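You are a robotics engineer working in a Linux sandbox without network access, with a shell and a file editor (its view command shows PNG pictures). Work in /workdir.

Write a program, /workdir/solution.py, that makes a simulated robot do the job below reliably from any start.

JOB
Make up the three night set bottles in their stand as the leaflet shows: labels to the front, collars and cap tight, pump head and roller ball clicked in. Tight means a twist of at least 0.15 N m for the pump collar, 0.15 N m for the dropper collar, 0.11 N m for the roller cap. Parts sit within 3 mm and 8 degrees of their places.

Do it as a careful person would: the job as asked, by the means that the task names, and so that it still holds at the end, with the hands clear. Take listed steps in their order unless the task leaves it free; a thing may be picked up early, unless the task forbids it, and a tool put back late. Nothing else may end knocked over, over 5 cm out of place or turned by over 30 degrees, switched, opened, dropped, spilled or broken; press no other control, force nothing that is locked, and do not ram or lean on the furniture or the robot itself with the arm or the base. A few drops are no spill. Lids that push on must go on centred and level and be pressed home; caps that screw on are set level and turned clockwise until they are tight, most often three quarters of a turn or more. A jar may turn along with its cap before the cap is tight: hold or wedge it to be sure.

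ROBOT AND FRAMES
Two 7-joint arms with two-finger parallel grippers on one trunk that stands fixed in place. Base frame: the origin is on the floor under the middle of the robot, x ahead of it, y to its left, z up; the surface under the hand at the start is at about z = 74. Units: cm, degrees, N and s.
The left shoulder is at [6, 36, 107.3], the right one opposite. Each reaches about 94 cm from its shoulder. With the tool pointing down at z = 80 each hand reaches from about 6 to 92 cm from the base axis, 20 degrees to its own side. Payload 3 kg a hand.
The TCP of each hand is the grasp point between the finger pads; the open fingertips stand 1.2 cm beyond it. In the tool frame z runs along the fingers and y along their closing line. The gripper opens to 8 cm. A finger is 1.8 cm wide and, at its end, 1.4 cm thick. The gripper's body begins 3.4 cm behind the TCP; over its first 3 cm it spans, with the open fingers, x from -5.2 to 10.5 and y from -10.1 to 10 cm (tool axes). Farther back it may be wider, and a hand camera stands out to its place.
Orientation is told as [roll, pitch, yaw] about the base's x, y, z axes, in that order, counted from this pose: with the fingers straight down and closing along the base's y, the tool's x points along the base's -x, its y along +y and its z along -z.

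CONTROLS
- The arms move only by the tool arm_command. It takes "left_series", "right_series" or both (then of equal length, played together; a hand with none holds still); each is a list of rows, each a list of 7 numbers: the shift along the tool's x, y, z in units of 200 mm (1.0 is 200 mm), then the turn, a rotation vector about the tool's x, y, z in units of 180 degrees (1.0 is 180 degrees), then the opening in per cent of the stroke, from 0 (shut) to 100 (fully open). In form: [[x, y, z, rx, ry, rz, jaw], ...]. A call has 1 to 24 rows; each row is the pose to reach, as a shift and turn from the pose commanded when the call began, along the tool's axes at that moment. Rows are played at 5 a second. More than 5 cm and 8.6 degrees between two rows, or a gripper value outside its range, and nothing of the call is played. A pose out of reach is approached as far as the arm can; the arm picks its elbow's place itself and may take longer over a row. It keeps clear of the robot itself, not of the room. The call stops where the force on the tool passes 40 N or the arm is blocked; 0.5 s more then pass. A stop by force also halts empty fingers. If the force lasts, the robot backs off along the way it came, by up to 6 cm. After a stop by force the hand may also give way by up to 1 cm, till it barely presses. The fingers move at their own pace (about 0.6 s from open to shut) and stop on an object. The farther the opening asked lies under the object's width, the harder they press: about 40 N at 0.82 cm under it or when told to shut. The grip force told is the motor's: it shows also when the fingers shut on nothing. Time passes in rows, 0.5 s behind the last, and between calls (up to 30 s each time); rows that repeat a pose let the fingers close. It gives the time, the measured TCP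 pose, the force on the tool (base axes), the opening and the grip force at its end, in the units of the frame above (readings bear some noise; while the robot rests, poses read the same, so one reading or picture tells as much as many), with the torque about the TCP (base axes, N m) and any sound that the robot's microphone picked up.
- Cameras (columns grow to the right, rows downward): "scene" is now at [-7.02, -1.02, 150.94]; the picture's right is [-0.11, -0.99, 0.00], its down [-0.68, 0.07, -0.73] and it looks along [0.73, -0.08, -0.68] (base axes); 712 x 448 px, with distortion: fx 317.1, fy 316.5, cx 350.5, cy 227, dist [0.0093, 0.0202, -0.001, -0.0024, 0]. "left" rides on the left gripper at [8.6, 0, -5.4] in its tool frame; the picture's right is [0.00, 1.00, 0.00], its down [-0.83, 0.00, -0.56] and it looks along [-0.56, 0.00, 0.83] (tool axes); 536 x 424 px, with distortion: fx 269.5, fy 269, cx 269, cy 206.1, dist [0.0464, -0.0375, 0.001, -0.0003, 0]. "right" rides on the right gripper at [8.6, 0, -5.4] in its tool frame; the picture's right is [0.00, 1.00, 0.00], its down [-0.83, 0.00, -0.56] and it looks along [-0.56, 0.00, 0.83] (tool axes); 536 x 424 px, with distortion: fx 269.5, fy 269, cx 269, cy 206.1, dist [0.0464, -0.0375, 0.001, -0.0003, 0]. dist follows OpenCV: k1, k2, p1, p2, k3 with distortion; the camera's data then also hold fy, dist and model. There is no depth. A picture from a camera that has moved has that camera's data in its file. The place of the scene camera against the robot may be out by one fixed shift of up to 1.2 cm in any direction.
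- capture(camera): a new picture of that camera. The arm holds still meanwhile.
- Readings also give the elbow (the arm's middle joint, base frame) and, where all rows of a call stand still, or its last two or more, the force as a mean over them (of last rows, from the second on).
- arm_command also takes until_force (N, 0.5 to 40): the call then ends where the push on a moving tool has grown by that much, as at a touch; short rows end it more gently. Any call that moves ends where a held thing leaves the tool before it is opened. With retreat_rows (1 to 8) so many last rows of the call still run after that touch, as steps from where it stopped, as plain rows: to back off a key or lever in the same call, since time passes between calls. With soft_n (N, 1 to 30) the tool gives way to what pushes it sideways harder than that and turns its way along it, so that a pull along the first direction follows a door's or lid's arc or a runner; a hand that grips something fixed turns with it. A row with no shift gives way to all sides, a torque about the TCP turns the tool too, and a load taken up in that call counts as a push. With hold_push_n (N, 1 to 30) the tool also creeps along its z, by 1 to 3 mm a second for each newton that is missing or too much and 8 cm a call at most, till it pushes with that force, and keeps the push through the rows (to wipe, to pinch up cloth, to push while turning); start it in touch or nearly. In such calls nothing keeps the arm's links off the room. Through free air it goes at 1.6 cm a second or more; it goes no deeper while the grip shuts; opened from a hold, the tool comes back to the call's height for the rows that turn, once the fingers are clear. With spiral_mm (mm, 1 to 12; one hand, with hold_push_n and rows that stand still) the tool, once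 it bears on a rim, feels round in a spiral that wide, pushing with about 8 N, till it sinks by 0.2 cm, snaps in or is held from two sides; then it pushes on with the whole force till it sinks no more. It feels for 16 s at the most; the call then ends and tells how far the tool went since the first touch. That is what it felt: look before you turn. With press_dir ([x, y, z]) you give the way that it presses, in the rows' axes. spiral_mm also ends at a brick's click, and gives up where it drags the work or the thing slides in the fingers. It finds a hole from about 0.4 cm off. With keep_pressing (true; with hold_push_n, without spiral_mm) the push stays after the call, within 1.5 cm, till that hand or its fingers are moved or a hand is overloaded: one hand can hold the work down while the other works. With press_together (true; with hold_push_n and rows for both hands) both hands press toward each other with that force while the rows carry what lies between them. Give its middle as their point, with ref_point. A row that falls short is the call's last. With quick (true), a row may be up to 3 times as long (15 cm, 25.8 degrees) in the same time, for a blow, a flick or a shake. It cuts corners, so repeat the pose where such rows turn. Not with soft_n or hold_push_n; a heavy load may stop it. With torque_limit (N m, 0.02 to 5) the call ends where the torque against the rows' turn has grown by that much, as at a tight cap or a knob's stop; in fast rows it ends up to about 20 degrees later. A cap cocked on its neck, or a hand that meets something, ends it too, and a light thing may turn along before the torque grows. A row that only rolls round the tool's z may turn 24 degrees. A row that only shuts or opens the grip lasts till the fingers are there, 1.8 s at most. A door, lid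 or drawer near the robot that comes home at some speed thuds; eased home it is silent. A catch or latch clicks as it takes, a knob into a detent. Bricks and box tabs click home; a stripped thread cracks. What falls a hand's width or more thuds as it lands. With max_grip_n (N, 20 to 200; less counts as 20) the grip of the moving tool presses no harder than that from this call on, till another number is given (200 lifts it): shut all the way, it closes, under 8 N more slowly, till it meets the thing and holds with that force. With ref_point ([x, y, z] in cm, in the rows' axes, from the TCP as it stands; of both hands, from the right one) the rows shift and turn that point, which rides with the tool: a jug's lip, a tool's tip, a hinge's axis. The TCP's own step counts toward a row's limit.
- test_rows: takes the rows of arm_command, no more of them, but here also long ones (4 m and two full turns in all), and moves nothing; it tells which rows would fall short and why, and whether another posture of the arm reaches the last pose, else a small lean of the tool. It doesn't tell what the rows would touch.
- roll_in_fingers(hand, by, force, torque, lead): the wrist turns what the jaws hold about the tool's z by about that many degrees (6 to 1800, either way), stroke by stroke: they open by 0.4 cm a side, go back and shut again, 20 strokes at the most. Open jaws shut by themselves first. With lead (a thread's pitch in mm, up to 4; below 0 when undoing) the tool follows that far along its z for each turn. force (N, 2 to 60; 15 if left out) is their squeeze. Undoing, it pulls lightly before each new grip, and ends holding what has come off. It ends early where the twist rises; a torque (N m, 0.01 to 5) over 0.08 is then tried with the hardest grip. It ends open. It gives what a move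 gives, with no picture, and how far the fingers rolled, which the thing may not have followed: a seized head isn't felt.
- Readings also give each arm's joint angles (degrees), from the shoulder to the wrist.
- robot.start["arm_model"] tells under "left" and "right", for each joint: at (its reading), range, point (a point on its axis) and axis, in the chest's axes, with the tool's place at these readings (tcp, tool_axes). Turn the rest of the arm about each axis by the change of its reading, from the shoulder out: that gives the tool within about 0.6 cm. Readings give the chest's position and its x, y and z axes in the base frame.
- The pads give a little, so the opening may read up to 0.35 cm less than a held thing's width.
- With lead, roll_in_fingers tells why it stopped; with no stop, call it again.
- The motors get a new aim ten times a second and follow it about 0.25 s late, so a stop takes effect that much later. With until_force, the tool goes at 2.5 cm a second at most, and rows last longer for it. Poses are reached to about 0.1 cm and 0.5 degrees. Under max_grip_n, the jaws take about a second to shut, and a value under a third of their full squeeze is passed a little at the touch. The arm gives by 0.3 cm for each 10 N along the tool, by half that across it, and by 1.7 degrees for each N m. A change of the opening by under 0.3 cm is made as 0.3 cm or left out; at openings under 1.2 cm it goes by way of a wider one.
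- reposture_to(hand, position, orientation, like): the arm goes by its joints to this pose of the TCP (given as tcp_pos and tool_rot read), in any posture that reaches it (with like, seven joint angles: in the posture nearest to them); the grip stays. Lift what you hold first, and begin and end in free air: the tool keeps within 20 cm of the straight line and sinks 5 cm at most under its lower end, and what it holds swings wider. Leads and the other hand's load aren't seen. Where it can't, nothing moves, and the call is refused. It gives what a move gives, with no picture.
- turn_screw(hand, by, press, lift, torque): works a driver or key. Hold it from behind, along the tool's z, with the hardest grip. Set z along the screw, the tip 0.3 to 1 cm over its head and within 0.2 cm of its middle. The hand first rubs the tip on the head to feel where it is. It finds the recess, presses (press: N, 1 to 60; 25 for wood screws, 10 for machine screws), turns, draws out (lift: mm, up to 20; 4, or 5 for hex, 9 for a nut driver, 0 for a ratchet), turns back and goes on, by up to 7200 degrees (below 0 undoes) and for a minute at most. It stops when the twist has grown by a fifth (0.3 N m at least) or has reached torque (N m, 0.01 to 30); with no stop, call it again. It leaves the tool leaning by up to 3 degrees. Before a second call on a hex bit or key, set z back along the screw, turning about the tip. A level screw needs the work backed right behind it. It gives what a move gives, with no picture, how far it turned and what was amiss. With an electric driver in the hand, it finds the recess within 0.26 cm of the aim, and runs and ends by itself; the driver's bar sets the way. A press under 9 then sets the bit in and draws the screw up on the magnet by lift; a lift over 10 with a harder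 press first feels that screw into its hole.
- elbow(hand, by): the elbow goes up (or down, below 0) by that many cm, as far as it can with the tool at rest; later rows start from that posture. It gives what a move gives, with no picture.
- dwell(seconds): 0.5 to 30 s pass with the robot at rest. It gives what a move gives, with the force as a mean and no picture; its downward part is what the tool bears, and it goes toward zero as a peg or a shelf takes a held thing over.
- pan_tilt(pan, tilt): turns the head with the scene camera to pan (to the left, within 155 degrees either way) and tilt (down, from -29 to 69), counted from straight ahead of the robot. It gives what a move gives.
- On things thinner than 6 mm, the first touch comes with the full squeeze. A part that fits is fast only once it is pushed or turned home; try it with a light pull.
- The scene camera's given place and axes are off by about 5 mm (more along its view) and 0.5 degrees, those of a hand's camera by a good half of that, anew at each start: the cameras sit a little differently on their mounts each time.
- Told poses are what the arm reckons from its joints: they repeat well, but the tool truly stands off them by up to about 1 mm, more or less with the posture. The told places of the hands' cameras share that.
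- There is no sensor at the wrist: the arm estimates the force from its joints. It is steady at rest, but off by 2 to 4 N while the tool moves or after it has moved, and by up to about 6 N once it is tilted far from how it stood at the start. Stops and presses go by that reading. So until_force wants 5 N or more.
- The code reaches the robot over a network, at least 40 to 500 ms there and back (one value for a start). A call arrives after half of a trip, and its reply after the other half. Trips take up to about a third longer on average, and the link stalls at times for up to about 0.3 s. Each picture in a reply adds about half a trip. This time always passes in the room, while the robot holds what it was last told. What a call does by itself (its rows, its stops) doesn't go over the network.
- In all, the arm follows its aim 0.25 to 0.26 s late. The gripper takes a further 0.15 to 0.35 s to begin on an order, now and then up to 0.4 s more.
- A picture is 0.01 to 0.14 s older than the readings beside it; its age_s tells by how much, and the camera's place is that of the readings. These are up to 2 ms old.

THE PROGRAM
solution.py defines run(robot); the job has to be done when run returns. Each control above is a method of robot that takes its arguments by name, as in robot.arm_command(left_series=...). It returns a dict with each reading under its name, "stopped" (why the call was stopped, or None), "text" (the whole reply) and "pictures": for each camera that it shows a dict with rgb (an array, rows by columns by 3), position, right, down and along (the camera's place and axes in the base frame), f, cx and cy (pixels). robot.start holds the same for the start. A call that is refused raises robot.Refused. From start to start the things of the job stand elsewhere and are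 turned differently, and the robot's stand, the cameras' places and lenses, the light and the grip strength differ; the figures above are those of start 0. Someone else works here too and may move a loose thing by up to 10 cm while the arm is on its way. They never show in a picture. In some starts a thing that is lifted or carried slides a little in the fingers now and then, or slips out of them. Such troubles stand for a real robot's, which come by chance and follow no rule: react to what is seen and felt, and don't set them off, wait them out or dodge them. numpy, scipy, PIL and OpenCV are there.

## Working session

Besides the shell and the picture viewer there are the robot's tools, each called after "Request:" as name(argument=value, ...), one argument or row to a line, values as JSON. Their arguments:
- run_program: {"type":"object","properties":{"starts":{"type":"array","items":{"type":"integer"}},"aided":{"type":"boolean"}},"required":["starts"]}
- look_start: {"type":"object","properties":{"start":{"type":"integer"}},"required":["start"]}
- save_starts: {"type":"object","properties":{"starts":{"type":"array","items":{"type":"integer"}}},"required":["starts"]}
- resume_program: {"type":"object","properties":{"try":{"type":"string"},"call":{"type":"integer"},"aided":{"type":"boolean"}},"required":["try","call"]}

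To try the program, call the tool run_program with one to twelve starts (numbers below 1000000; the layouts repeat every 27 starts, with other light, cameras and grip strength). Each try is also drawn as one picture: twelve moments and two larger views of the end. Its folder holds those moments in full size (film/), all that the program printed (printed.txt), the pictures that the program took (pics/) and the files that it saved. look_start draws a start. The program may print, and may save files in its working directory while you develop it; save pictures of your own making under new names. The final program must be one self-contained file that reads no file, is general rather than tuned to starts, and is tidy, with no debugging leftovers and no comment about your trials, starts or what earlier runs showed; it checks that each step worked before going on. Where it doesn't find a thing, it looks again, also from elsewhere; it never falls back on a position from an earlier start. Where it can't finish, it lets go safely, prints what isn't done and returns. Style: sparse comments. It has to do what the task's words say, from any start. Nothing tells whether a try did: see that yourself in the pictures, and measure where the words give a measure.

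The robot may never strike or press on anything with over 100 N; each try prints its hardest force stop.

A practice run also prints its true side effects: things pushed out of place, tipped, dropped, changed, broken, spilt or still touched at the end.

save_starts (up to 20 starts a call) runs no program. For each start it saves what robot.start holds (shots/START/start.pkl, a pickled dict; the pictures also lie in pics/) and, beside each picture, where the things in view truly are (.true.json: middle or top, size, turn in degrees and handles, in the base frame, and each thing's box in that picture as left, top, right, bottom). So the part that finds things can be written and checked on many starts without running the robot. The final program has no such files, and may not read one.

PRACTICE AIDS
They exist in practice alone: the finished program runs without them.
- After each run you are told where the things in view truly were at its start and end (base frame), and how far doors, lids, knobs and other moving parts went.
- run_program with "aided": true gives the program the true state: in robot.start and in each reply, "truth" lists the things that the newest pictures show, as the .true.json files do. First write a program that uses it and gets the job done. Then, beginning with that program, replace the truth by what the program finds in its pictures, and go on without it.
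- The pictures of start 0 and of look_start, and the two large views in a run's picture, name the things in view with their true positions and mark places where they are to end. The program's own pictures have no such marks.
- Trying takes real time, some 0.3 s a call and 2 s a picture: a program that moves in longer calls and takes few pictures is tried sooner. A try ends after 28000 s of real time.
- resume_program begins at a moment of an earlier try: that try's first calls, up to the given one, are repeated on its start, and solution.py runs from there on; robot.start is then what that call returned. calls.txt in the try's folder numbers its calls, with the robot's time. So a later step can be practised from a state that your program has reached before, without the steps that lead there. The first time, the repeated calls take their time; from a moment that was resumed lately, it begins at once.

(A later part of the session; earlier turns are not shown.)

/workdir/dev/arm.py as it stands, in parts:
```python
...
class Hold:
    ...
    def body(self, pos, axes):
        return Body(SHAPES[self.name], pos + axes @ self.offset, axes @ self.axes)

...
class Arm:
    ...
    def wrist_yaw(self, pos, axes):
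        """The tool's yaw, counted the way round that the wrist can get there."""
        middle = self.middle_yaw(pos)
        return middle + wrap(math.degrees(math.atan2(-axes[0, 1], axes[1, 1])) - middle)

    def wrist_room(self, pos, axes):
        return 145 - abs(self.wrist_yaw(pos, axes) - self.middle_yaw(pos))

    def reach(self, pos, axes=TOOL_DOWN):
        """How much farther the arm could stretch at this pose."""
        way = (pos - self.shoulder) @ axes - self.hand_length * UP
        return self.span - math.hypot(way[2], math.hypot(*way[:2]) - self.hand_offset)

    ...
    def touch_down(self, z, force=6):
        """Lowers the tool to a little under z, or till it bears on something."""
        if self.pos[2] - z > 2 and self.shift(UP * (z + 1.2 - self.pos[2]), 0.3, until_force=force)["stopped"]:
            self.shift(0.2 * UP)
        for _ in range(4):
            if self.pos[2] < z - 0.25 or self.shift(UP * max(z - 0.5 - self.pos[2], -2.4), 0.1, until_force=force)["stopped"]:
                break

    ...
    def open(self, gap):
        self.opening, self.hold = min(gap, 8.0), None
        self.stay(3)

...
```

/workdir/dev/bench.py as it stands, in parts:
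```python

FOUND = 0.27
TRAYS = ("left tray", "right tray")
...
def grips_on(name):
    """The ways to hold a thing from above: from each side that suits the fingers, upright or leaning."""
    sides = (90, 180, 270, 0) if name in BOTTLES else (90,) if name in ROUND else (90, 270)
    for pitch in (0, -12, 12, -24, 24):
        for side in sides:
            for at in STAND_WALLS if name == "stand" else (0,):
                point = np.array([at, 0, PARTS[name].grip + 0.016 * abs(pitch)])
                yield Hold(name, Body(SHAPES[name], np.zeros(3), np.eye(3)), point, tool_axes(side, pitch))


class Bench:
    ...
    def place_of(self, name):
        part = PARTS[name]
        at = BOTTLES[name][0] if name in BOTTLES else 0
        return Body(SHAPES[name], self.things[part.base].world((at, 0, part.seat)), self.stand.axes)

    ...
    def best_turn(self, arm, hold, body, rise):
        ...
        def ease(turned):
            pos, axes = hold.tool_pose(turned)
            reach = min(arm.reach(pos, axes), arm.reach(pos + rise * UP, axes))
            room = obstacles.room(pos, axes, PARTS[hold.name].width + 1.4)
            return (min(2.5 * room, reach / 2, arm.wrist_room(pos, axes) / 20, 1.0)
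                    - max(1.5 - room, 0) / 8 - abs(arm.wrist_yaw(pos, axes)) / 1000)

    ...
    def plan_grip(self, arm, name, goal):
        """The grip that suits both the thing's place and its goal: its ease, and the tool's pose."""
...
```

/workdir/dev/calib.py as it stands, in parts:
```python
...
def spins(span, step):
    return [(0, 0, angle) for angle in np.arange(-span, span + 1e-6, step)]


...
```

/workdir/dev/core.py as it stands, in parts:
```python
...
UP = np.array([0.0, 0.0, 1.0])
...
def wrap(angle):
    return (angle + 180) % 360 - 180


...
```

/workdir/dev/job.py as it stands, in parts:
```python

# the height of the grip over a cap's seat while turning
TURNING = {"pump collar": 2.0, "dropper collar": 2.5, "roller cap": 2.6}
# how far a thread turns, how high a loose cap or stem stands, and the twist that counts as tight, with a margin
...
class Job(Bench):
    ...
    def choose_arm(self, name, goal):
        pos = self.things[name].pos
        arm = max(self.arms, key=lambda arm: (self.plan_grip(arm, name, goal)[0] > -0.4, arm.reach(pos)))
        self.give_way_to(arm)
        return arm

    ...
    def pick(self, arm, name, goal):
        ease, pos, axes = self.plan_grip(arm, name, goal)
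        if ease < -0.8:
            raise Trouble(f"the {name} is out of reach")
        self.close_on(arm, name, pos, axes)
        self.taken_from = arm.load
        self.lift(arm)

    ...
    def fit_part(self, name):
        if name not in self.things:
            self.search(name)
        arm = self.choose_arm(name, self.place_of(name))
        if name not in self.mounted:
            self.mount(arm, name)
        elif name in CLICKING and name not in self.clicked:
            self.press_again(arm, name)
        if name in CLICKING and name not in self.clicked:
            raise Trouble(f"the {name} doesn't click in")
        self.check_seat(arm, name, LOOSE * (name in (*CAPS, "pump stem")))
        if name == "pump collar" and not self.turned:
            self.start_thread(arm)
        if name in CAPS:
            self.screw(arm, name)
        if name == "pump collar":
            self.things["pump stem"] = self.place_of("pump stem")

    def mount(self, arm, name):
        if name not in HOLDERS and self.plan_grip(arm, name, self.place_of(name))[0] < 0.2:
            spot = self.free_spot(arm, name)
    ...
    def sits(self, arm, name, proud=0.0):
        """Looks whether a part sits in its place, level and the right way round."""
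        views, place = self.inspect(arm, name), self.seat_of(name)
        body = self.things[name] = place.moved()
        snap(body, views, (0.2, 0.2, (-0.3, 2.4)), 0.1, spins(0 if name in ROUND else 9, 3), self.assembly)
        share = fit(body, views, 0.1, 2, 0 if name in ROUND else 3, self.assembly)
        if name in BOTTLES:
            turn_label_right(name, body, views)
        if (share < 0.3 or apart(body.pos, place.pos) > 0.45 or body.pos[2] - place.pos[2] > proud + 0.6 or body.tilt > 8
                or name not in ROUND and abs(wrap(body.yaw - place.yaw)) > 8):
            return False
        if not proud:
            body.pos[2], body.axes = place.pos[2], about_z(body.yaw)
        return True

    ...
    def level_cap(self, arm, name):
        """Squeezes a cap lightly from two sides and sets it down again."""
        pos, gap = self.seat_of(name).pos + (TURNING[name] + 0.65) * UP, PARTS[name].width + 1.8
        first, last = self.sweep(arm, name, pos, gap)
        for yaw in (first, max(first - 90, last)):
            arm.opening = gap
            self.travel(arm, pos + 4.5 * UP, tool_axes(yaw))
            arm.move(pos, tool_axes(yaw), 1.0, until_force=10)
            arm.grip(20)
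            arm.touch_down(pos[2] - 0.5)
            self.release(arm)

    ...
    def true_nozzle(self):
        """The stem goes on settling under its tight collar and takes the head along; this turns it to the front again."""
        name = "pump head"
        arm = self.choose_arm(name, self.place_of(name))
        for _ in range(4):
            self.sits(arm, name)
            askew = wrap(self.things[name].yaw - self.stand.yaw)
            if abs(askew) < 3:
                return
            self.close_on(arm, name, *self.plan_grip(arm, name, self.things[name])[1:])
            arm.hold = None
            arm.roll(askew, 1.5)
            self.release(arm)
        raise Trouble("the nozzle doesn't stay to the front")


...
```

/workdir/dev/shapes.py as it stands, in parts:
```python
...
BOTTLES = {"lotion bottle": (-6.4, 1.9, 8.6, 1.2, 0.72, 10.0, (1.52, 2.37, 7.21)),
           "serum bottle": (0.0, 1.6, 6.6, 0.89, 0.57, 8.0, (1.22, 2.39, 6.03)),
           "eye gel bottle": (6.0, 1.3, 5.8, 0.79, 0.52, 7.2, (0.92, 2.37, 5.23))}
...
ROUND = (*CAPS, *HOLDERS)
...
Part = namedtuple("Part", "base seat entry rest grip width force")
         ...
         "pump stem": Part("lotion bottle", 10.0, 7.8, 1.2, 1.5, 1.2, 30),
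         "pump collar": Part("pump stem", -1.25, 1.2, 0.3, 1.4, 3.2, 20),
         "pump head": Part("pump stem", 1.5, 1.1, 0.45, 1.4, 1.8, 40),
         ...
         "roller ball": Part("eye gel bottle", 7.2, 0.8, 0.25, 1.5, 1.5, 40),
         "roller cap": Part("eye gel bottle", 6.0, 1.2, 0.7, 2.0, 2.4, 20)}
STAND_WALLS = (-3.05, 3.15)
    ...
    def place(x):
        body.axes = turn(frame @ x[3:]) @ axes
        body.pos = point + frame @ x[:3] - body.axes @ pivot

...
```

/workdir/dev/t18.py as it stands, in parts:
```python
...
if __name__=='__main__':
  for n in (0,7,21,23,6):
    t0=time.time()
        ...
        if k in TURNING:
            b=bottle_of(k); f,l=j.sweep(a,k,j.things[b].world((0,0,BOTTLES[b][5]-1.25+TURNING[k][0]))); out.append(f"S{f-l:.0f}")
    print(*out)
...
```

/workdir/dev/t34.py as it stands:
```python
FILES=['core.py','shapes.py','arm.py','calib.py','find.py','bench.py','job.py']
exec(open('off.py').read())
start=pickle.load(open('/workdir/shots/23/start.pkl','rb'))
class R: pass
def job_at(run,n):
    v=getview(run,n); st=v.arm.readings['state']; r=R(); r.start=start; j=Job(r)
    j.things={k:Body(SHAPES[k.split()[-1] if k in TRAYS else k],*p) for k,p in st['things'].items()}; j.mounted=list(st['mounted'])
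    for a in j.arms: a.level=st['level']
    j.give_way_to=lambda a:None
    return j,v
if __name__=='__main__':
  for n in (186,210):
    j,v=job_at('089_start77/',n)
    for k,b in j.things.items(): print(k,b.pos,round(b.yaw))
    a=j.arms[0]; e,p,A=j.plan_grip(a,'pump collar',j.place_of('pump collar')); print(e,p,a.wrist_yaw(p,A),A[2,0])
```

```bash
cd /workdir; ls runs/089_start69 | grep -v '^v0' | head -20; for d in runs/08[0-9]_start*; do n=$(grep -c '!!' $d/log.txt 2>/dev/null); [ "$n" != "0" ] && grep -h '!!' $d/log.txt | cut -c1-70 | sed "s|^|${d#runs/} |" | grep -i 'moved\|no longer\|slipped' | head -3; done; grep -B6 -A3 'stand slipped' runs/089_start69/log.txt | cut -c1-250 | head -30
```

```text
calls.txt
film
film.png
log.txt
pics
printed.txt
solution.py
v1003.pkl
v1007.pkl
v1012.pkl
v1017.pkl
v1024.pkl
v1028.pkl
v1032.pkl
v1037.pkl
v1045.pkl
v1047.pkl
v1064.pkl
v1068.pkl
v1073.pkl
080_start24 [194] !! the pump collar has moved
080_start24 [202] !! the pump collar is no longer where it was
080_start3 [112] !! the eye gel bottle slipped out of the fingers
080_start9 [40] !! the stand has moved
088_start54 [306] !! the pump stem is no longer where it was
088_start57 [886] !! the roller ball has moved
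088_start64 [1644] !! the roller cap is no longer where it was
089_start69 [45] !! the stand slipped out of the fingers
089_start69 [1477] !! the roller cap is no longer where it was
089_start70 [47] !! the stand slipped out of the fingers
089_start71 [40] !! the stand has moved
089_start73 [48] !! the stand slipped out of the fingers
089_start75 [456] !! the pipette slipped out of the fingers
089_start75 [634] !! the roller ball is no longer where it was
089_start76 [45] !! the stand slipped out of the fingers
089_start76 [211] !! the pump collar has moved
089_start76 [220] !! the pump collar is no longer where it was
089_start77 [192] !! the pump collar has moved
089_start77 [200] !! the pump collar is no longer where it was
[41]   82s l arm_2  p[74.09  7.58 76.36] r[0.1, 0.0, 3.1] F[0.0, -0.1, 0.0] Tz0.02 g4.3/0.0
[42]   83s l arm_2  p[74.05  7.5  76.41] r[0.0, -0.1, 3.1] F[0.9, -0.2, -0.2] Tz0.03 g4.3/0.0
[43]   85s l arm_4 {'max_grip_n': 40} p[74.02  7.52 76.38] r[0.0, 0.0, 3.0] F[0.1, 1.3, 0.0] Tz0.02 g2.78/36.9
[44]   86s l arm_1  p[73.97  7.47 77.18] r[0.6, 0.0, 3.0] F[1.5, 0.7, -8.3] Tz0.01 g2.78/37.0
[44] -- pick stand left yaw 3 pitch -0 gap 2.78
[44] == put_down
[45]   CALL FAILED arm_command the stand slipped out of the fingers
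[45] !! the stand slipped out of the fingers
[45] == let_go
[46]   88s l arm_3  p[71.17  6.61 79.97] r[-0.4, -0.1, 3.0] F[0.8, 0.8, 1.5] Tz-0.04 g0.99/0.1
[47]   89s l arm_3  p[71.13  6.61 82.97] r[-0.4, -0.1, 3.0] F[0.1, -0.6, 1.6] Tz-0.27 g0.99/0.1
```

```bash
cd /workdir; for d in runs/08[089]_start*; do l=$(grep -n 'pick stand' $d/log.txt | head -3 | cut -d: -f1); for k in $l; do echo "${d#runs/} $(sed -n "$((k-2))p" $d/log.txt | grep -o 'p\[.*' | cut -c1-90) | $(sed -n "$((k-1))p" $d/log.txt | grep -o 'p\[.*' | cut -c1-90) | $(sed -n "$((k+2))p" $d/log.txt | cut -c1-75)"; done; done | cut -c1-260
```

```text
080_start16 p[72.21  3.33 76.3 ] r[0.2, -0.1, 2.4] F[-0.8, -0.7, 0.1] Tz-0.14 g2.81/28.8 | p[72.22  3.38 77.32] r[0.2, 0.0, 2.3] F[-0.1, 1.7, -10.5] Tz-0.24 g2.81/29.0 | [45]   97s l arm_2  p[70.11  4.29 79.56] r[0.2, 0.0, 2.8] F[0.5, 0.0, -9.4]
080_start24 p[70.38 13.49 76.3 ] r[-0.3, 0.0, -0.7] F[1.0, -1.3, 0.3] Tz-0.1 g2.79/36.8 | p[70.28 13.46 76.94] r[0.3, 0.2, -0.7] F[-0.6, -0.3, -9.3] Tz-0.18 g2.79/37.2 | [46]   94s l arm_2  p[68.46 11.44 80.03] r[-0.6, -0.4, -0.6] F[0.6, -0.3, -
080_start9  |  | [40] == let_go
080_start9 p[68.25 -4.54 76.36] r[0.0, 0.1, -1.2] F[-3.0, 1.6, 1.6] Tz0.01 g2.79/35.6 | p[68.17 -4.59 76.99] r[0.4, 0.3, -1.2] F[0.4, 1.3, -9.1] Tz-0.04 g2.79/35.3 | [55]   119s r arm_2  p[66.32 -2.49 79.95] r[-0.1, 0.2, -1.2] F[1.1, 0.3, -9
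088_start54 p[73.82 -2.73 76.41] r[0.0, 0.0, -6.8] F[0.3, -0.8, 1.4] Tz-0.13 g2.78/27.6 | p[73.8  -2.78 77.01] r[0.5, 0.1, -6.5] F[-0.6, -0.2, -8.5] Tz-0.06 g2.78/26.5 | [45]   95s r arm_1  p[73.84 -2.68 78.3 ] r[0.0, -0.1, -6.5] F[-0.1, 0.1, -7
088_start55 p[75.37 -3.07 76.39] r[-0.1, 0.0, -1.7] F[-0.8, -1.4, 2.6] Tz0.14 g2.79/43.4 | p[75.34 -3.09 77.11] r[0.4, 0.2, -1.8] F[0.7, 1.4, -8.5] Tz-0.21 g2.79/42.9 | [45]   102s r arm_4  p[67.35 -1.09 79.92] r[-0.6, 0.0, -1.4] F[0.7, 1.7, -8
088_start56 p[77.54 13.14 76.32] r[0.0, 0.2, -3.9] F[-1.4, -1.3, 1.5] Tz0.01 g2.78/33.1 | p[77.62 13.17 77.37] r[0.0, 0.0, -3.9] F[-1.3, -1.7, -6.9] Tz-0.05 g2.78/33.3 | [44]   94s l arm_4  p[69.51 10.21 79.6 ] r[0.0, 0.3, -3.7] F[0.4, -1.1, -7.
088_start58 p[73.8  -2.99 76.26] r[-0.2, 0.0, -1.4] F[-1.6, -1.5, 1.9] Tz-0.09 g2.78/34.9 | p[73.84 -3.05 77.26] r[0.3, 0.0, -1.2] F[-1.0, -0.8, -10.0] Tz-0.08 g2.78/35.3 | [45]   104s r arm_4  p[66.7  -1.83 79.56] r[-0.7, 0.0, -1.3] F[0.2, 0.2, -9
088_start59 p[73.44  6.96 76.46] r[0.0, 0.1, 1.5] F[0.1, 1.0, -0.2] Tz0.11 g2.79/35.1 | p[73.4   6.97 77.34] r[0.1, 0.3, 1.4] F[0.8, -0.8, -8.9] Tz-0.02 g2.79/35.5 | [45]   89s l arm_2  p[71.35  7.   79.86] r[-0.2, -0.1, 1.8] F[-0.2, 1.7, -1
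088_start60 p[78.82 -8.64 76.42] r[-0.1, 0.1, 5.9] F[1.6, -0.6, -3.0] Tz-0.1 g2.99/31.9 | p[78.78 -8.71 77.39] r[-0.5, 0.1, 6.0] F[1.3, 0.1, -11.4] Tz-0.13 g2.99/31.6 | [50]   102s r arm_6  p[66.91 -6.63 79.78] r[0.0, 0.2, 5.8] F[1.1, 1.5, -10.
088_start61 p[ 80.01 -13.2   76.36] r[0.0, 0.2, 0.0] F[-5.2, -0.7, 2.7] Tz-0.36 g2.98/32.8 | p[ 79.92 -13.19  76.91] r[-0.4, 0.2, 0.1] F[-1.8, -0.9, -6.6] Tz-0.03 g2.98/33.1 | [45]   111s r arm_1  p[ 79.96 -13.19  78.33] r[-0.4, 0.0, 0.1] F[-0.2, 1.6,
088_start62 p[75.09 -2.05 76.3 ] r[0.0, -0.2, -0.2] F[-2.4, 0.6, 1.9] Tz0.38 g2.78/30.4 | p[75.15 -2.09 77.36] r[0.0, 0.1, -0.2] F[-1.9, 0.5, -7.4] Tz-0.03 g2.78/30.0 | [45]   112s r arm_4  p[68.06 -0.02 79.54] r[0.1, 0.0, 0.2] F[-0.8, -0.2, -7
088_start63 p[74.76 -2.71 76.29] r[-0.2, 0.0, -1.8] F[0.0, 1.4, 0.3] Tz0.1 g2.81/25.9 | p[74.72 -2.75 77.09] r[0.2, 0.1, -1.8] F[-0.2, -0.7, -9.3] Tz-0.19 g2.79/26.8 | [46]   104s r arm_4  p[67.92 -0.65 79.72] r[-0.7, -0.1, -1.4] F[1.1, -0.6, 
088_start64 p[75.84 -8.02 76.44] r[-0.2, -0.1, -10.9] F[-0.4, -0.2, -0.2] Tz0.15 g2.98/29.0 | p[75.79 -8.01 77.47] r[-0.2, 0.1, -10.8] F[0.9, -0.3, -9.0] Tz0.01 g2.98/29.2 | [45]   98s r arm_4  p[67.93 -7.08 79.58] r[-0.3, 0.0, -10.9] F[0.7, -1.1, -
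088_start65 p[77.99  7.22 76.34] r[0.0, -0.2, 4.1] F[-0.2, 1.2, -0.6] Tz0.04 g2.81/38.9 | p[77.97  7.23 77.32] r[0.1, -0.1, 4.0] F[2.4, -0.7, -9.8] Tz0.04 g2.81/39.4 | [45]   91s l arm_4  p[71.02  7.11 79.65] r[-0.1, -0.3, 4.1] F[2.0, 0.5, -8.
089_start66 p[75.06  8.04 76.28] r[-0.1, 0.0, 0.1] F[0.1, 0.5, -0.1] Tz0.05 g2.81/30.2 | p[74.96  8.04 77.28] r[0.4, 0.0, 0.2] F[-0.2, -0.6, -8.0] Tz-0.08 g2.81/30.0 | [44]   89s l arm_2  p[72.06  6.14 79.6 ] r[-0.2, 0.3, -0.3] F[-0.6, -0.6, -
089_start68 p[72.15 -6.1  76.38] r[0.0, -0.2, -1.3] F[-2.6, -1.5, 3.3] Tz-0.08 g2.79/43.1 | p[72.16 -6.17 77.33] r[0.5, -0.2, -1.3] F[1.0, 0.6, -8.6] Tz-0.01 g2.79/42.9 | [45]   113s r arm_4  p[64.17 -5.   79.75] r[-0.1, -0.1, -1.3] F[1.8, -1.0, 
089_start69 p[74.02  7.52 76.38] r[0.0, 0.0, 3.0] F[0.1, 1.3, 0.0] Tz0.02 g2.78/36.9 | p[73.97  7.47 77.18] r[0.6, 0.0, 3.0] F[1.5, 0.7, -8.3] Tz0.01 g2.78/37.0 | [45]   CALL FAILED arm_command the stand slipped out of the fingers
089_start69 p[74.09  7.57 76.41] r[0.1, 0.0, 3.0] F[0.2, 0.8, 1.7] Tz0.09 g2.78/36.8 | p[74.02  7.65 77.11] r[0.6, 0.1, 3.0] F[-0.6, 0.2, -9.4] Tz0.0 g2.78/37.0 | [62]   108s l arm_1  p[74.06  7.66 78.33] r[0.6, 0.0, 3.0] F[0.5, 0.3, -7.1
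089_start70 p[72.08  3.32 76.28] r[0.0, -0.2, 2.4] F[0.8, -0.4, 1.8] Tz0.01 g2.79/30.4 | p[72.09  3.28 77.34] r[0.1, 0.0, 2.4] F[0.9, 1.3, -8.0] Tz-0.21 g2.79/29.6 | [47]   CALL FAILED arm_command the stand slipped out of the fingers
089_start70 p[69.95  4.32 76.24] r[0.2, 0.2, 3.1] F[-0.4, 3.1, 1.0] Tz0.02 g2.79/30.4 | p[69.96  4.28 77.3 ] r[0.2, 0.3, 3.1] F[0.3, -1.3, -7.3] Tz-0.14 g2.79/30.1 | [64]   111s l arm_1  p[70.01  4.32 78.2 ] r[0.3, 0.4, 3.1] F[0.1, 0.4, -8.0
089_start71  |  | [40] == let_go
089_start71 p[63.08 -4.39 76.33] r[0.1, -0.3, 3.5] F[0.2, 2.0, -0.7] Tz-0.09 g2.8/28.1 | p[63.09 -4.41 77.35] r[0.7, -0.2, 3.4] F[0.5, 0.0, -8.0] Tz-0.03 g2.78/27.9 | [56]   118s r arm_2  p[63.12 -4.43 79.67] r[-0.4, -0.1, 3.4] F[0.6, -0.8, -
089_start72 p[72.61 -8.22 76.45] r[0.0, -0.3, 0.3] F[-3.1, -0.7, 0.2] Tz-0.06 g2.78/44.2 | p[72.66 -8.25 77.4 ] r[0.6, -0.2, 0.3] F[0.1, 0.5, -8.5] Tz-0.03 g2.78/43.5 | [46]   97s r arm_5  p[61.63 -7.15 79.73] r[-0.7, -0.4, 0.2] F[-1.7, 1.2, -7
089_start73 p[75.06 -3.32 76.4 ] r[-0.1, -0.1, -0.3] F[-3.1, 0.0, 1.1] Tz0.19 g2.99/39.1 | p[75.07 -3.45 77.09] r[-0.5, 0.3, -0.4] F[0.1, 0.8, -9.0] Tz-0.1 g2.99/38.7 | [46]   94s r arm_1  p[75.07 -3.44 78.34] r[0.2, 0.3, -0.4] F[0.9, 0.4, -8.9
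089_start73 p[69.91  3.96 76.35] r[0.2, -0.1, 0.2] F[1.7, 1.8, 1.9] Tz-0.08 g2.78/38.8 | p[69.83  4.04 77.08] r[0.8, 0.1, 0.2] F[0.3, 1.6, -7.5] Tz-0.06 g2.78/39.4 | [67]   126s l arm_1  p[69.89  4.03 79.32] r[0.3, 0.2, 0.2] F[0.9, 1.6, -7.9
089_start75 p[79.   -7.41 76.41] r[-0.1, 0.0, 70.6] F[0.3, -1.9, 0.8] Tz0.17 g3.0/39.2 | p[78.92 -7.5  77.39] r[0.0, -0.1, 70.4] F[0.2, -0.1, -9.2] Tz0.02 g3.0/39.1 | [49]   130s r arm_20  p[67.05 -7.4  79.82] r[-0.1, 0.1, 179.6] F[0.4, 0.2, 
089_start76 p[75.06 -6.85 76.44] r[0.2, 0.2, -0.1] F[-3.7, -4.0, 2.4] Tz0.06 g2.8/44.1 | p[74.95 -6.86 77.1 ] r[0.7, 0.3, -0.1] F[-0.8, -1.8, -10.1] Tz-0.09 g2.8/44.0 | [45]   CALL FAILED arm_command the stand slipped out of the fingers
089_start76 p[72.06 -6.57 76.4 ] r[0.0, 0.2, 0.2] F[-1.6, -2.2, 2.7] Tz0.12 g2.8/43.8 | p[71.94 -6.59 77.04] r[0.5, 0.3, 0.3] F[-0.2, -0.9, -10.7] Tz0.01 g2.8/44.0 | [62]   139s r arm_5  p[63.11 -5.49 80.  ] r[-0.5, -0.1, 0.2] F[1.1, -1.9, -
089_start77 p[80.04  7.96 76.56] r[0.2, -11.9, 0.2] F[0.6, -1.5, -0.4] Tz-0.04 g2.81/28.2 | p[80.04  8.02 77.19] r[0.8, -11.8, 0.1] F[2.3, 0.5, -10.7] Tz-0.08 g2.78/27.7 | [46]   90s l arm_5  p[71.    6.94 80.11] r[0.0, -12.1, 0.3] F[2.2, 0.2, -9.
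```

```bash
cd /workdir; for d in runs/08[89]_start*; do echo "${d#runs/} $(grep -h 'pick pump head' $d/log.txt | head -1 | grep -o 'yaw.*' | cut -c1-32) $(grep -A2 '== click_in pump head' $d/log.txt | grep -o ' g[0-9.]*/[0-9.]*' | head -1) $(grep 'sits pump head' $d/log.txt | sed 's/.*sits pump head \([A-Za-z]*\).*\] yaw \([-0-9.]*\) .* eyaw \([-0-9.]*\).*/\1 \2(\3)/' | head -5| tr '\n' ' ')"; done; grep -A45 '== true_nozzle' runs/089_start72/log.txt | cut -c1-200 | tail -32
```

```text
088_start54   
088_start55   
088_start56 yaw 71 pitch -0 gap 1.72  g1.73/33.3 [1374] -- sits pump head True miss [ 0.05  0.05 -0.15] [69.86 13.55 86.35] e[0.02 0.01 0.05] eyaw 1.0 tilt 1.3/0 fit[0.5] 
088_start57 yaw 72 pitch -0 gap 1.72  g1.76/36.0 [599] -- sits pump head True miss [-0.03 -0.04 -0.13] [73.57 10.47 86.33] e[ 0.03 -0.05  0.03] eyaw 1.5 tilt 0.5/0 fit[0.51] 
088_start58 yaw -113 pitch 0 gap 1.73  g1.73/35.3 [968] -- sits pump head True miss [-0.01  0.02  0.08] [66.9   1.46 86.32] e[-0.05  0.    0.02] eyaw 0.5 tilt 0.6/0 fit[0.7] 
088_start59   
088_start60 yaw -109 pitch -0 gap 1.72  g1.77/32.3 [470] -- sits pump head True miss [-0.   -0.02 -0.04] [65.97  2.94 86.4 ] e[0.02 0.08 0.1 ] eyaw 1.7 tilt 0.7/0 fit[0.55] 
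088_start61   
088_start62 yaw -111 pitch -0 gap 1.74  g1.77/29.9 [484] -- sits pump head True miss [-0.07 -0.03  0.05] [68.06  3.19 86.38] e[-0.09 -0.07  0.08] eyaw 0.8 tilt 0.3/0 fit[0.63] 
088_start63   
088_start64 yaw -109 pitch 0 gap 1.73  g1.77/29.0 [1116] -- sits pump head True miss [-0.06  0.03  0.01] [69.61  2.32 86.31] e[-0.12 -0.01  0.01] eyaw 0.9 tilt 0.9/1 fit[0.67] 
088_start65   
089_start66   
089_start67 yaw 72 pitch -0 gap 1.72  g1.7/41.2 False -13.7(1.5) False -13.5(1.6) False -13.9(1.9) False -13.4(1.8) False -14.0(1.7) 
089_start68 yaw -109 pitch 0 gap 1.71  g1.71/43.2 True -0.6(1.9) 
089_start69 yaw -107 pitch 0 gap 1.73  g1.73/37.1 True 1.5(2.0) 
089_start70 yaw -108 pitch 0 gap 1.72  g1.7/29.8 False -13.2(0.6) False -13.1(0.7) False -11.9(1.9) False -13.1(0.6) False -12.8(0.9) 
089_start71 yaw -109 pitch -0 gap 1.73  g1.73/28.0 True -0.0(1.2) True -2.9(0.8) 
089_start72 yaw -108 pitch -0 gap 1.71  g1.71/44.1 True -0.5(1.5) True -4.7(1.3) True 0.0(1.0) 
089_start73 yaw 68 pitch -0 gap 1.72  g1.72/39.1 True 0.1(1.0) True 1.4(-0.8) 
089_start74 yaw -108 pitch -0 gap 1.73  g1.76/25.1 True -2.0(1.3) True -3.9(0.6) True 0.1(0.3) 
089_start75 yaw 64 pitch -0 gap 1.7  g1.7/38.5 True -1.8(0.6) True 0.4(-0.2) 
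089_start76   
089_start77   
[713]   1168s r arm_4 {'until_force': 10} p[61.73 -3.88 87.97] r[-0.1, 0.1, -4.7] F[-0.7, -0.4, -0.7] Tz0.2 g3.09/0.0
[714]   1169s r arm_2  p[61.82 -3.96 87.61] r[-0.1, 0.1, -4.7] F[-0.2, -1.5, -0.7] Tz0.22 g3.09/0.0
[715]   1170s r arm_2  p[61.72 -3.96 87.65] r[-0.1, 0.1, -4.7] F[-1.7, -0.9, -0.8] Tz0.03 g3.09/0.1
[716]   1171s r arm_2  p[61.83 -3.88 87.7 ] r[-0.1, 0.1, -4.7] F[-1.7, -1.7, 0.7] Tz0.09 g3.09/0.0
[717]   1172s r arm_2  p[61.78 -3.9  87.74] r[0.0, 0.0, -4.7] F[0.4, 1.3, 0.1] Tz0.25 g3.09/0.0
[718]   1174s r arm_4 {'max_grip_n': 40} p[61.78 -3.92 87.75] r[-0.1, 0.1, -4.7] F[-0.3, 0.4, 0.3] Tz0.27 g1.71/44.1
[719]   1175s r arm_4  p[61.81 -3.93 87.75] r[-0.1, 0.0, -0.2] F[-0.6, 1.2, -1.1] Tz0.14 g1.71/44.2
[720]   1176s r arm_3  p[61.82 -3.93 87.75] r[-0.1, 0.0, -0.2] F[-0.7, 1.0, -1.0] Tz0.16 g2.7/0.1
[721]   1178s r arm_3  p[61.79 -3.96 90.69] r[-0.1, 0.0, -0.1] F[-0.3, -0.8, -2.1] Tz-0.11 g2.7/0.0
[722]   1179s r arm_2  p[63.06 -3.58 92.92] r[-0.1, 0.0, 6.7] F[0.5, 0.2, -1.5] Tz0.07 g2.7/0.0
[723]   capture right
[724]   1182s r arm_12  p[62.54 -4.95 92.88] r[0.1, 0.3, -57.6] F[-0.2, -0.2, -1.5] Tz-0.02 g2.7/0.0
[725]   capture right
[725] -- track_stand True [ 61.67 -10.31  74.05] e[ 0.07 -0.01  0.05] eyaw 0.0 tilt 0.0/0 fit[0.65]
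[725] -- inspect pump head lotion  [61.67 -3.95 74.78] e[ 0.07 -0.05 -0.02] eyaw -1.7 tilt 0.0/0 fit[0.53]
[725] -- sits pump head True miss [0.11 0.04 0.  ] yaw 0.0 [61.79 -3.92 86.28] e[ 0.04 -0.1  -0.02] eyaw 1.0 tilt 0.0/0 true [61.0, -3.8, 87.2] y-91.0 t0 fit[0.74]
[726]   1187s r arm_20  p[ 45.93 -45.92 102.1 ] r[-0.1, -0.1, -0.2] F[-0.3, 1.0, -0.6] Tz0.14 g2.7/0.1
[726] END 
  stand [61.6, -10.3, 75.4] y-90.0 t0 
  lotion bottle [61.6, -3.9, 79.8] y-88.0 t0 
  serum bottle [61.7, -10.3, 78.8] y-91.0 t0 
  eye gel bottle [61.6, -16.3, 78.4] y-92.0 t0 
  pump stem [61.8, -3.9, 82.2] y166.0 t0 
  pipette [61.7, -10.3, 81.4] y-122.0 t0 
  pump collar [61.6, -3.9, 84.5] y60.0 t0 
  pump head [61.0, -3.8, 87.2] y-91.0 t0 
  dropper collar [61.7, -10.3, 82.5] y145.0 t0 
  roller ball [61.7, -16.3, 82.3] y-58.0 t0 
  roller cap [61.6, -16.3, 82.4] y60.0 t0 
  right tray [74.4, -38.1, 77.3] y-88.0 t0 
  left tray [72.7, 14.8, 78.2] y-90.0 t0 
  night set leaflet [101.8, -5.4, 87.3] y-86.0 t0
```

```bash
cd /workdir; cat dev/tr.py | head -20; for r in 72 74; do n=$(grep '== true_nozzle' runs/089_start$r/log.txt | tr -d '[]' | cut -d' ' -f1); python3 dev/tr.py 089_start$r $((n-1)) 9999 'pump head' 'pump stem' 'pump collar' 'lotion bottle'; done
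```

```text
import sys, glob, pickle
run, lo, hi = sys.argv[1], int(sys.argv[2]), int(sys.argv[3]); names = sys.argv[4:]
for f in sorted(glob.glob(f"/workdir/runs/{run}/v*.pkl")):
    n = int(f[-8:-4])
    if lo <= n <= hi:
        r = pickle.load(open(f, "rb"))[1]; t = r.get("truth") or []
        t = t if isinstance(t, list) else t["things"]
        print(n, *[f"{x['name'][:8]} {x['centre']} {x['foot_top_z']} y{x['yaw']} t{x.get('tilt')} |" for x in t if any(k in x["name"] for k in names)])
706 lotion b [61.6, -3.9, 79.8] [74.8, 84.8] y-90.0 t0 | pump ste [61.7, -3.9, 82.2] [77.0, 87.4] y164.0 t0 | pump col [61.6, -3.9, 84.5] [83.6, 85.4] y58.0 t0 | pump hea [61.0, -3.8, 87.2] [86.3, 88.1] y-96.0 t0 |
708 lotion b [61.6, -3.9, 79.8] [74.8, 84.8] y-90.0 t0 | pump ste [61.7, -3.9, 82.2] [77.0, 87.4] y164.0 t0 | pump col [61.6, -3.9, 84.5] [83.6, 85.4] y58.0 t0 | pump hea [61.0, -3.8, 87.2] [86.3, 88.1] y-96.0 t0 |
710 lotion b [61.6, -3.9, 79.8] [74.8, 84.8] y-90.0 t0 | pump ste [61.7, -3.9, 82.2] [77.0, 87.4] y164.0 t0 | pump col [61.6, -3.9, 84.5] [83.6, 85.4] y58.0 t0 | pump hea [61.0, -3.8, 87.2] [86.3, 88.1] y-96.0 t0 |
712 lotion b [61.6, -3.9, 79.8] [74.8, 84.8] y-90.0 t0 | pump ste [61.7, -3.9, 82.2] [77.0, 87.4] y164.0 t0 | pump col [61.6, -3.9, 84.5] [83.6, 85.4] y58.0 t0 | pump hea [61.0, -3.8, 87.2] [86.3, 88.1] y-96.0 t0 |
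723 lotion b [61.6, -3.9, 79.8] [74.8, 84.8] y-88.0 t0 | pump ste [61.8, -3.9, 82.2] [77.0, 87.4] y166.0 t0 | pump col [61.6, -3.9, 84.5] [83.6, 85.4] y60.0 t0 | pump hea [61.0, -3.8, 87.2] [86.3, 88.1] y-91.0 t0 |
725 lotion b [61.6, -3.9, 79.8] [74.8, 84.8] y-88.0 t0 | pump ste [61.8, -3.9, 82.2] [77.0, 87.4] y166.0 t0 | pump col [61.6, -3.9, 84.5] [83.6, 85.4] y60.0 t0 | pump hea [61.0, -3.8, 87.2] [86.3, 88.1] y-91.0 t0 |
804 lotion b [72.3, 6.7, 79.8] [74.8, 84.8] y-94.0 t0 | pump ste [72.4, 6.7, 82.2] [77.0, 87.4] y-143.0 t0 | pump col [72.3, 6.7, 84.5] [83.6, 85.4] y-11.0 t0 | pump hea [71.7, 6.8, 87.2] [86.3, 88.1] y-98.0 t0 |
807 lotion b [72.3, 6.7, 79.8] [74.8, 84.8] y-94.0 t0 | pump ste [72.4, 6.7, 82.2] [77.0, 87.4] y-143.0 t0 | pump col [72.3, 6.7, 84.5] [83.6, 85.4] y-11.0 t0 | pump hea [71.7, 6.8, 87.2] [86.3, 88.1] y-98.0 t0 |
809 lotion b [72.3, 6.7, 79.8] [74.8, 84.8] y-94.0 t0 | pump ste [72.4, 6.7, 82.2] [77.0, 87.4] y-143.0 t0 | pump col [72.3, 6.7, 84.5] [83.6, 85.4] y-11.0 t0 | pump hea [71.7, 6.8, 87.2] [86.3, 88.1] y-98.0 t0 |
811 lotion b [72.3, 6.7, 79.8] [74.8, 84.8] y-94.0 t0 | pump ste [72.4, 6.7, 82.2] [77.0, 87.4] y-143.0 t0 | pump col [72.3, 6.7, 84.5] [83.6, 85.4] y-11.0 t0 | pump hea [71.7, 6.8, 87.2] [86.3, 88.1] y-98.0 t0 |
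819 lotion b [72.4, 6.7, 79.8] [74.8, 84.8] y-92.0 t0 | pump ste [72.5, 6.7, 82.2] [77.0, 87.4] y-142.0 t0 | pump col [72.4, 6.7, 84.5] [83.6, 85.4] y-9.0 t0 | pump hea [71.7, 6.7, 87.2] [86.3, 88.1] y-94.0 t0 |
821 lotion b [72.4, 6.7, 79.8] [74.8, 84.8] y-92.0 t0 | pump ste [72.5, 6.7, 82.2] [77.0, 87.4] y-142.0 t0 | pump col [72.4, 6.7, 84.5] [83.6, 85.4] y-9.0 t0 | pump hea [71.7, 6.7, 87.2] [86.3, 88.1] y-94.0 t0 |
```

```bash
cd /workdir/dev; cp job.py job_089.py; cp bench.py bench_089.py; cp shapes.py shapes_089.py; python3 - <<'E'
import re
def sub(f,a,b):
    s=open(f).read(); assert s.count(a)==1,(f,a,s.count(a)); open(f,'w').write(s.replace(a,b))
sub('shapes.py','"pump collar": Part("pump stem", -1.25, 1.2, 0.3, 1.4, 3.2, 20)','"pump collar": Part("pump stem", -1.25, 1.2, 0.3, 1.6, 3.2, 20)')
sub('shapes.py','6.0, 1.2, 0.7, 2.0, 2.4, 20)','6.0, 1.2, 0.7, 2.8, 2.4, 20)')
sub('job.py','''# the height of the grip over a cap's seat while turning
TURNING = {"pump collar": 2.0, "dropper collar": 2.5, "roller cap": 2.6}''','''# the height of the grip over a cap's seat while turning: the cap's top has to stay between the pads
TURNING = {"pump collar": 2.45, "dropper collar": 2.5, "roller cap": 3.5}''')
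sub('job.py','(TURNING[name] + 0.65) * UP','(TURNING[name] + 0.75) * UP')
sub('job.py','arm.touch_down(pos[2] - 0.5)','arm.touch_down(pos[2] - 1.3)')
sub('job.py','spins(0 if name in ROUND else 9, 3), self.assembly)','spins(0 if name in ROUND else 9 if name in BOTTLES else 24, 3), self.assembly)')
sub('job.py','or name not in ROUND and abs(wrap(body.yaw - place.yaw)) > 8):','or name in BOTTLES and abs(wrap(body.yaw - place.yaw)) > 8):')
sub('job.py','''            self.things["pump stem"] = self.place_of("pump stem")
''','''            self.things["pump stem"] = self.place_of("pump stem")
        if name == "pump head":
            self.true_nozzle()
''')
sub('job.py','''"""The stem goes on settling under its tight collar and takes the head along; this turns it to the front again."""''','''"""Turns the pump head to the front; it can twist in the fingers, and later creep round with the stem."""''')
sub('job.py','''key=lambda arm: (self.plan_grip(arm, name, goal)[0] > -0.4, arm.reach(pos)))''','''key=lambda arm: (np.digitize(self.plan_grip(arm, name, goal)[0], (NO_WAY, -0.4)), arm.reach(pos)))''')
sub('job.py','if ease < -0.8:','if ease < NO_WAY:')
sub('bench.py','FOUND = 0.27','FOUND, NO_WAY = 0.27, -5')
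sub('bench.py','(0, -12, 12, -24, 24)','(0, -12, 12, -24, 24, -36, 36, -48, 48)')
sub('bench.py','''            return (min(2.5 * room, reach / 2, arm.wrist_room(pos, axes) / 20, 1.0)
                    - max(1.5 - room, 0) / 8 - abs(arm.wrist_yaw(pos, axes)) / 1000)''','''            least = min(2.5 * room, reach / 2, arm.wrist_room(pos, axes) / 20, 1.0)
            if room < 0.08 or least < -0.5:
                return least + 2 * NO_WAY
            return least - max(1.5 - room, 0) / 8 - abs(arm.wrist_yaw(pos, axes)) / 1000''')
E
sed -i 's/BOTTLES\[b\]\[5\]-1.25+TURNING\[k\]\[0\]/j.seat_of(k).pos[2]-j.things[b].pos[2]+TURNING[k]/; s/for n in (0,7,21,23,6):/for n in map(int,sys.argv[1:]):/' t18.py
python3 t34.py | grep '^-\?[0-9]'; nproc; for g in "0 1 2 3 4 5 6" "7 8 9 10 11 12 13" "14 15 16 17 18 19 20" "21 22 23 24 25 26"; do python3 t18.py $g > /tmp/p_${g%% *}.txt 2>&1 & done; wait; cat /tmp/p_0.txt /tmp/p_7.txt /tmp/p_14.txt /tmp/p_21.txt | cut -c1-330
```

```text
0.9990492346734479 [74.078 36.945 76.006] 1.5631940186722204e-13 3.222294063703977e-11
-1.4208217657281499 [82.405 37.994 76.788] -89.99999999999994 0.7431448254954821
2
Traceback (most recent call last):
  File "/workdir/dev/t18.py", line 53, in <module>
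    b=bottle_of(k); f,l=j.sweep(a,k,j.things[b].world((0,0,j.seat_of(k).pos[2]-j.things[b].pos[2]+TURNING[k]))); out.append(f"S{f-l:.0f}")
                        ~~~~~~~^^^^^^^^^^^^^^^^^^^^^^^^^^^^^^^^^^^^^^^^^^^^^^^^^^^^^^^^^^^^^^^^^^^^^^^^^^^^^^^^
TypeError: Job.sweep() missing 1 required positional argument: 'gap'
Traceback (most recent call last):
  File "/workdir/dev/t18.py", line 53, in <module>
    b=bottle_of(k); f,l=j.sweep(a,k,j.things[b].world((0,0,j.seat_of(k).pos[2]-j.things[b].pos[2]+TURNING[k]))); out.append(f"S{f-l:.0f}")
                        ~~~~~~~^^^^^^^^^^^^^^^^^^^^^^^^^^^^^^^^^^^^^^^^^^^^^^^^^^^^^^^^^^^^^^^^^^^^^^^^^^^^^^^^
TypeError: Job.sweep() missing 1 required positional argument: 'gap'
Traceback (most recent call last):
  File "/workdir/dev/t18.py", line 53, in <module>
    b=bottle_of(k); f,l=j.sweep(a,k,j.things[b].world((0,0,j.seat_of(k).pos[2]-j.things[b].pos[2]+TURNING[k]))); out.append(f"S{f-l:.0f}")
                        ~~~~~~~^^^^^^^^^^^^^^^^^^^^^^^^^^^^^^^^^^^^^^^^^^^^^^^^^^^^^^^^^^^^^^^^^^^^^^^^^^^^^^^^
TypeError: Job.sweep() missing 1 required positional argument: 'gap'
Traceback (most recent call last):
  File "/workdir/dev/t18.py", line 53, in <module>
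    b=bottle_of(k); f,l=j.sweep(a,k,j.things[b].world((0,0,j.seat_of(k).pos[2]-j.things[b].pos[2]+TURNING[k]))); out.append(f"S{f-l:.0f}")
                        ~~~~~~~^^^^^^^^^^^^^^^^^^^^^^^^^^^^^^^^^^^^^^^^^^^^^^^^^^^^^^^^^^^^^^^^^^^^^^^^^^^^^^^^
TypeError: Job.sweep() missing 1 required positional argument: 'gap'
```

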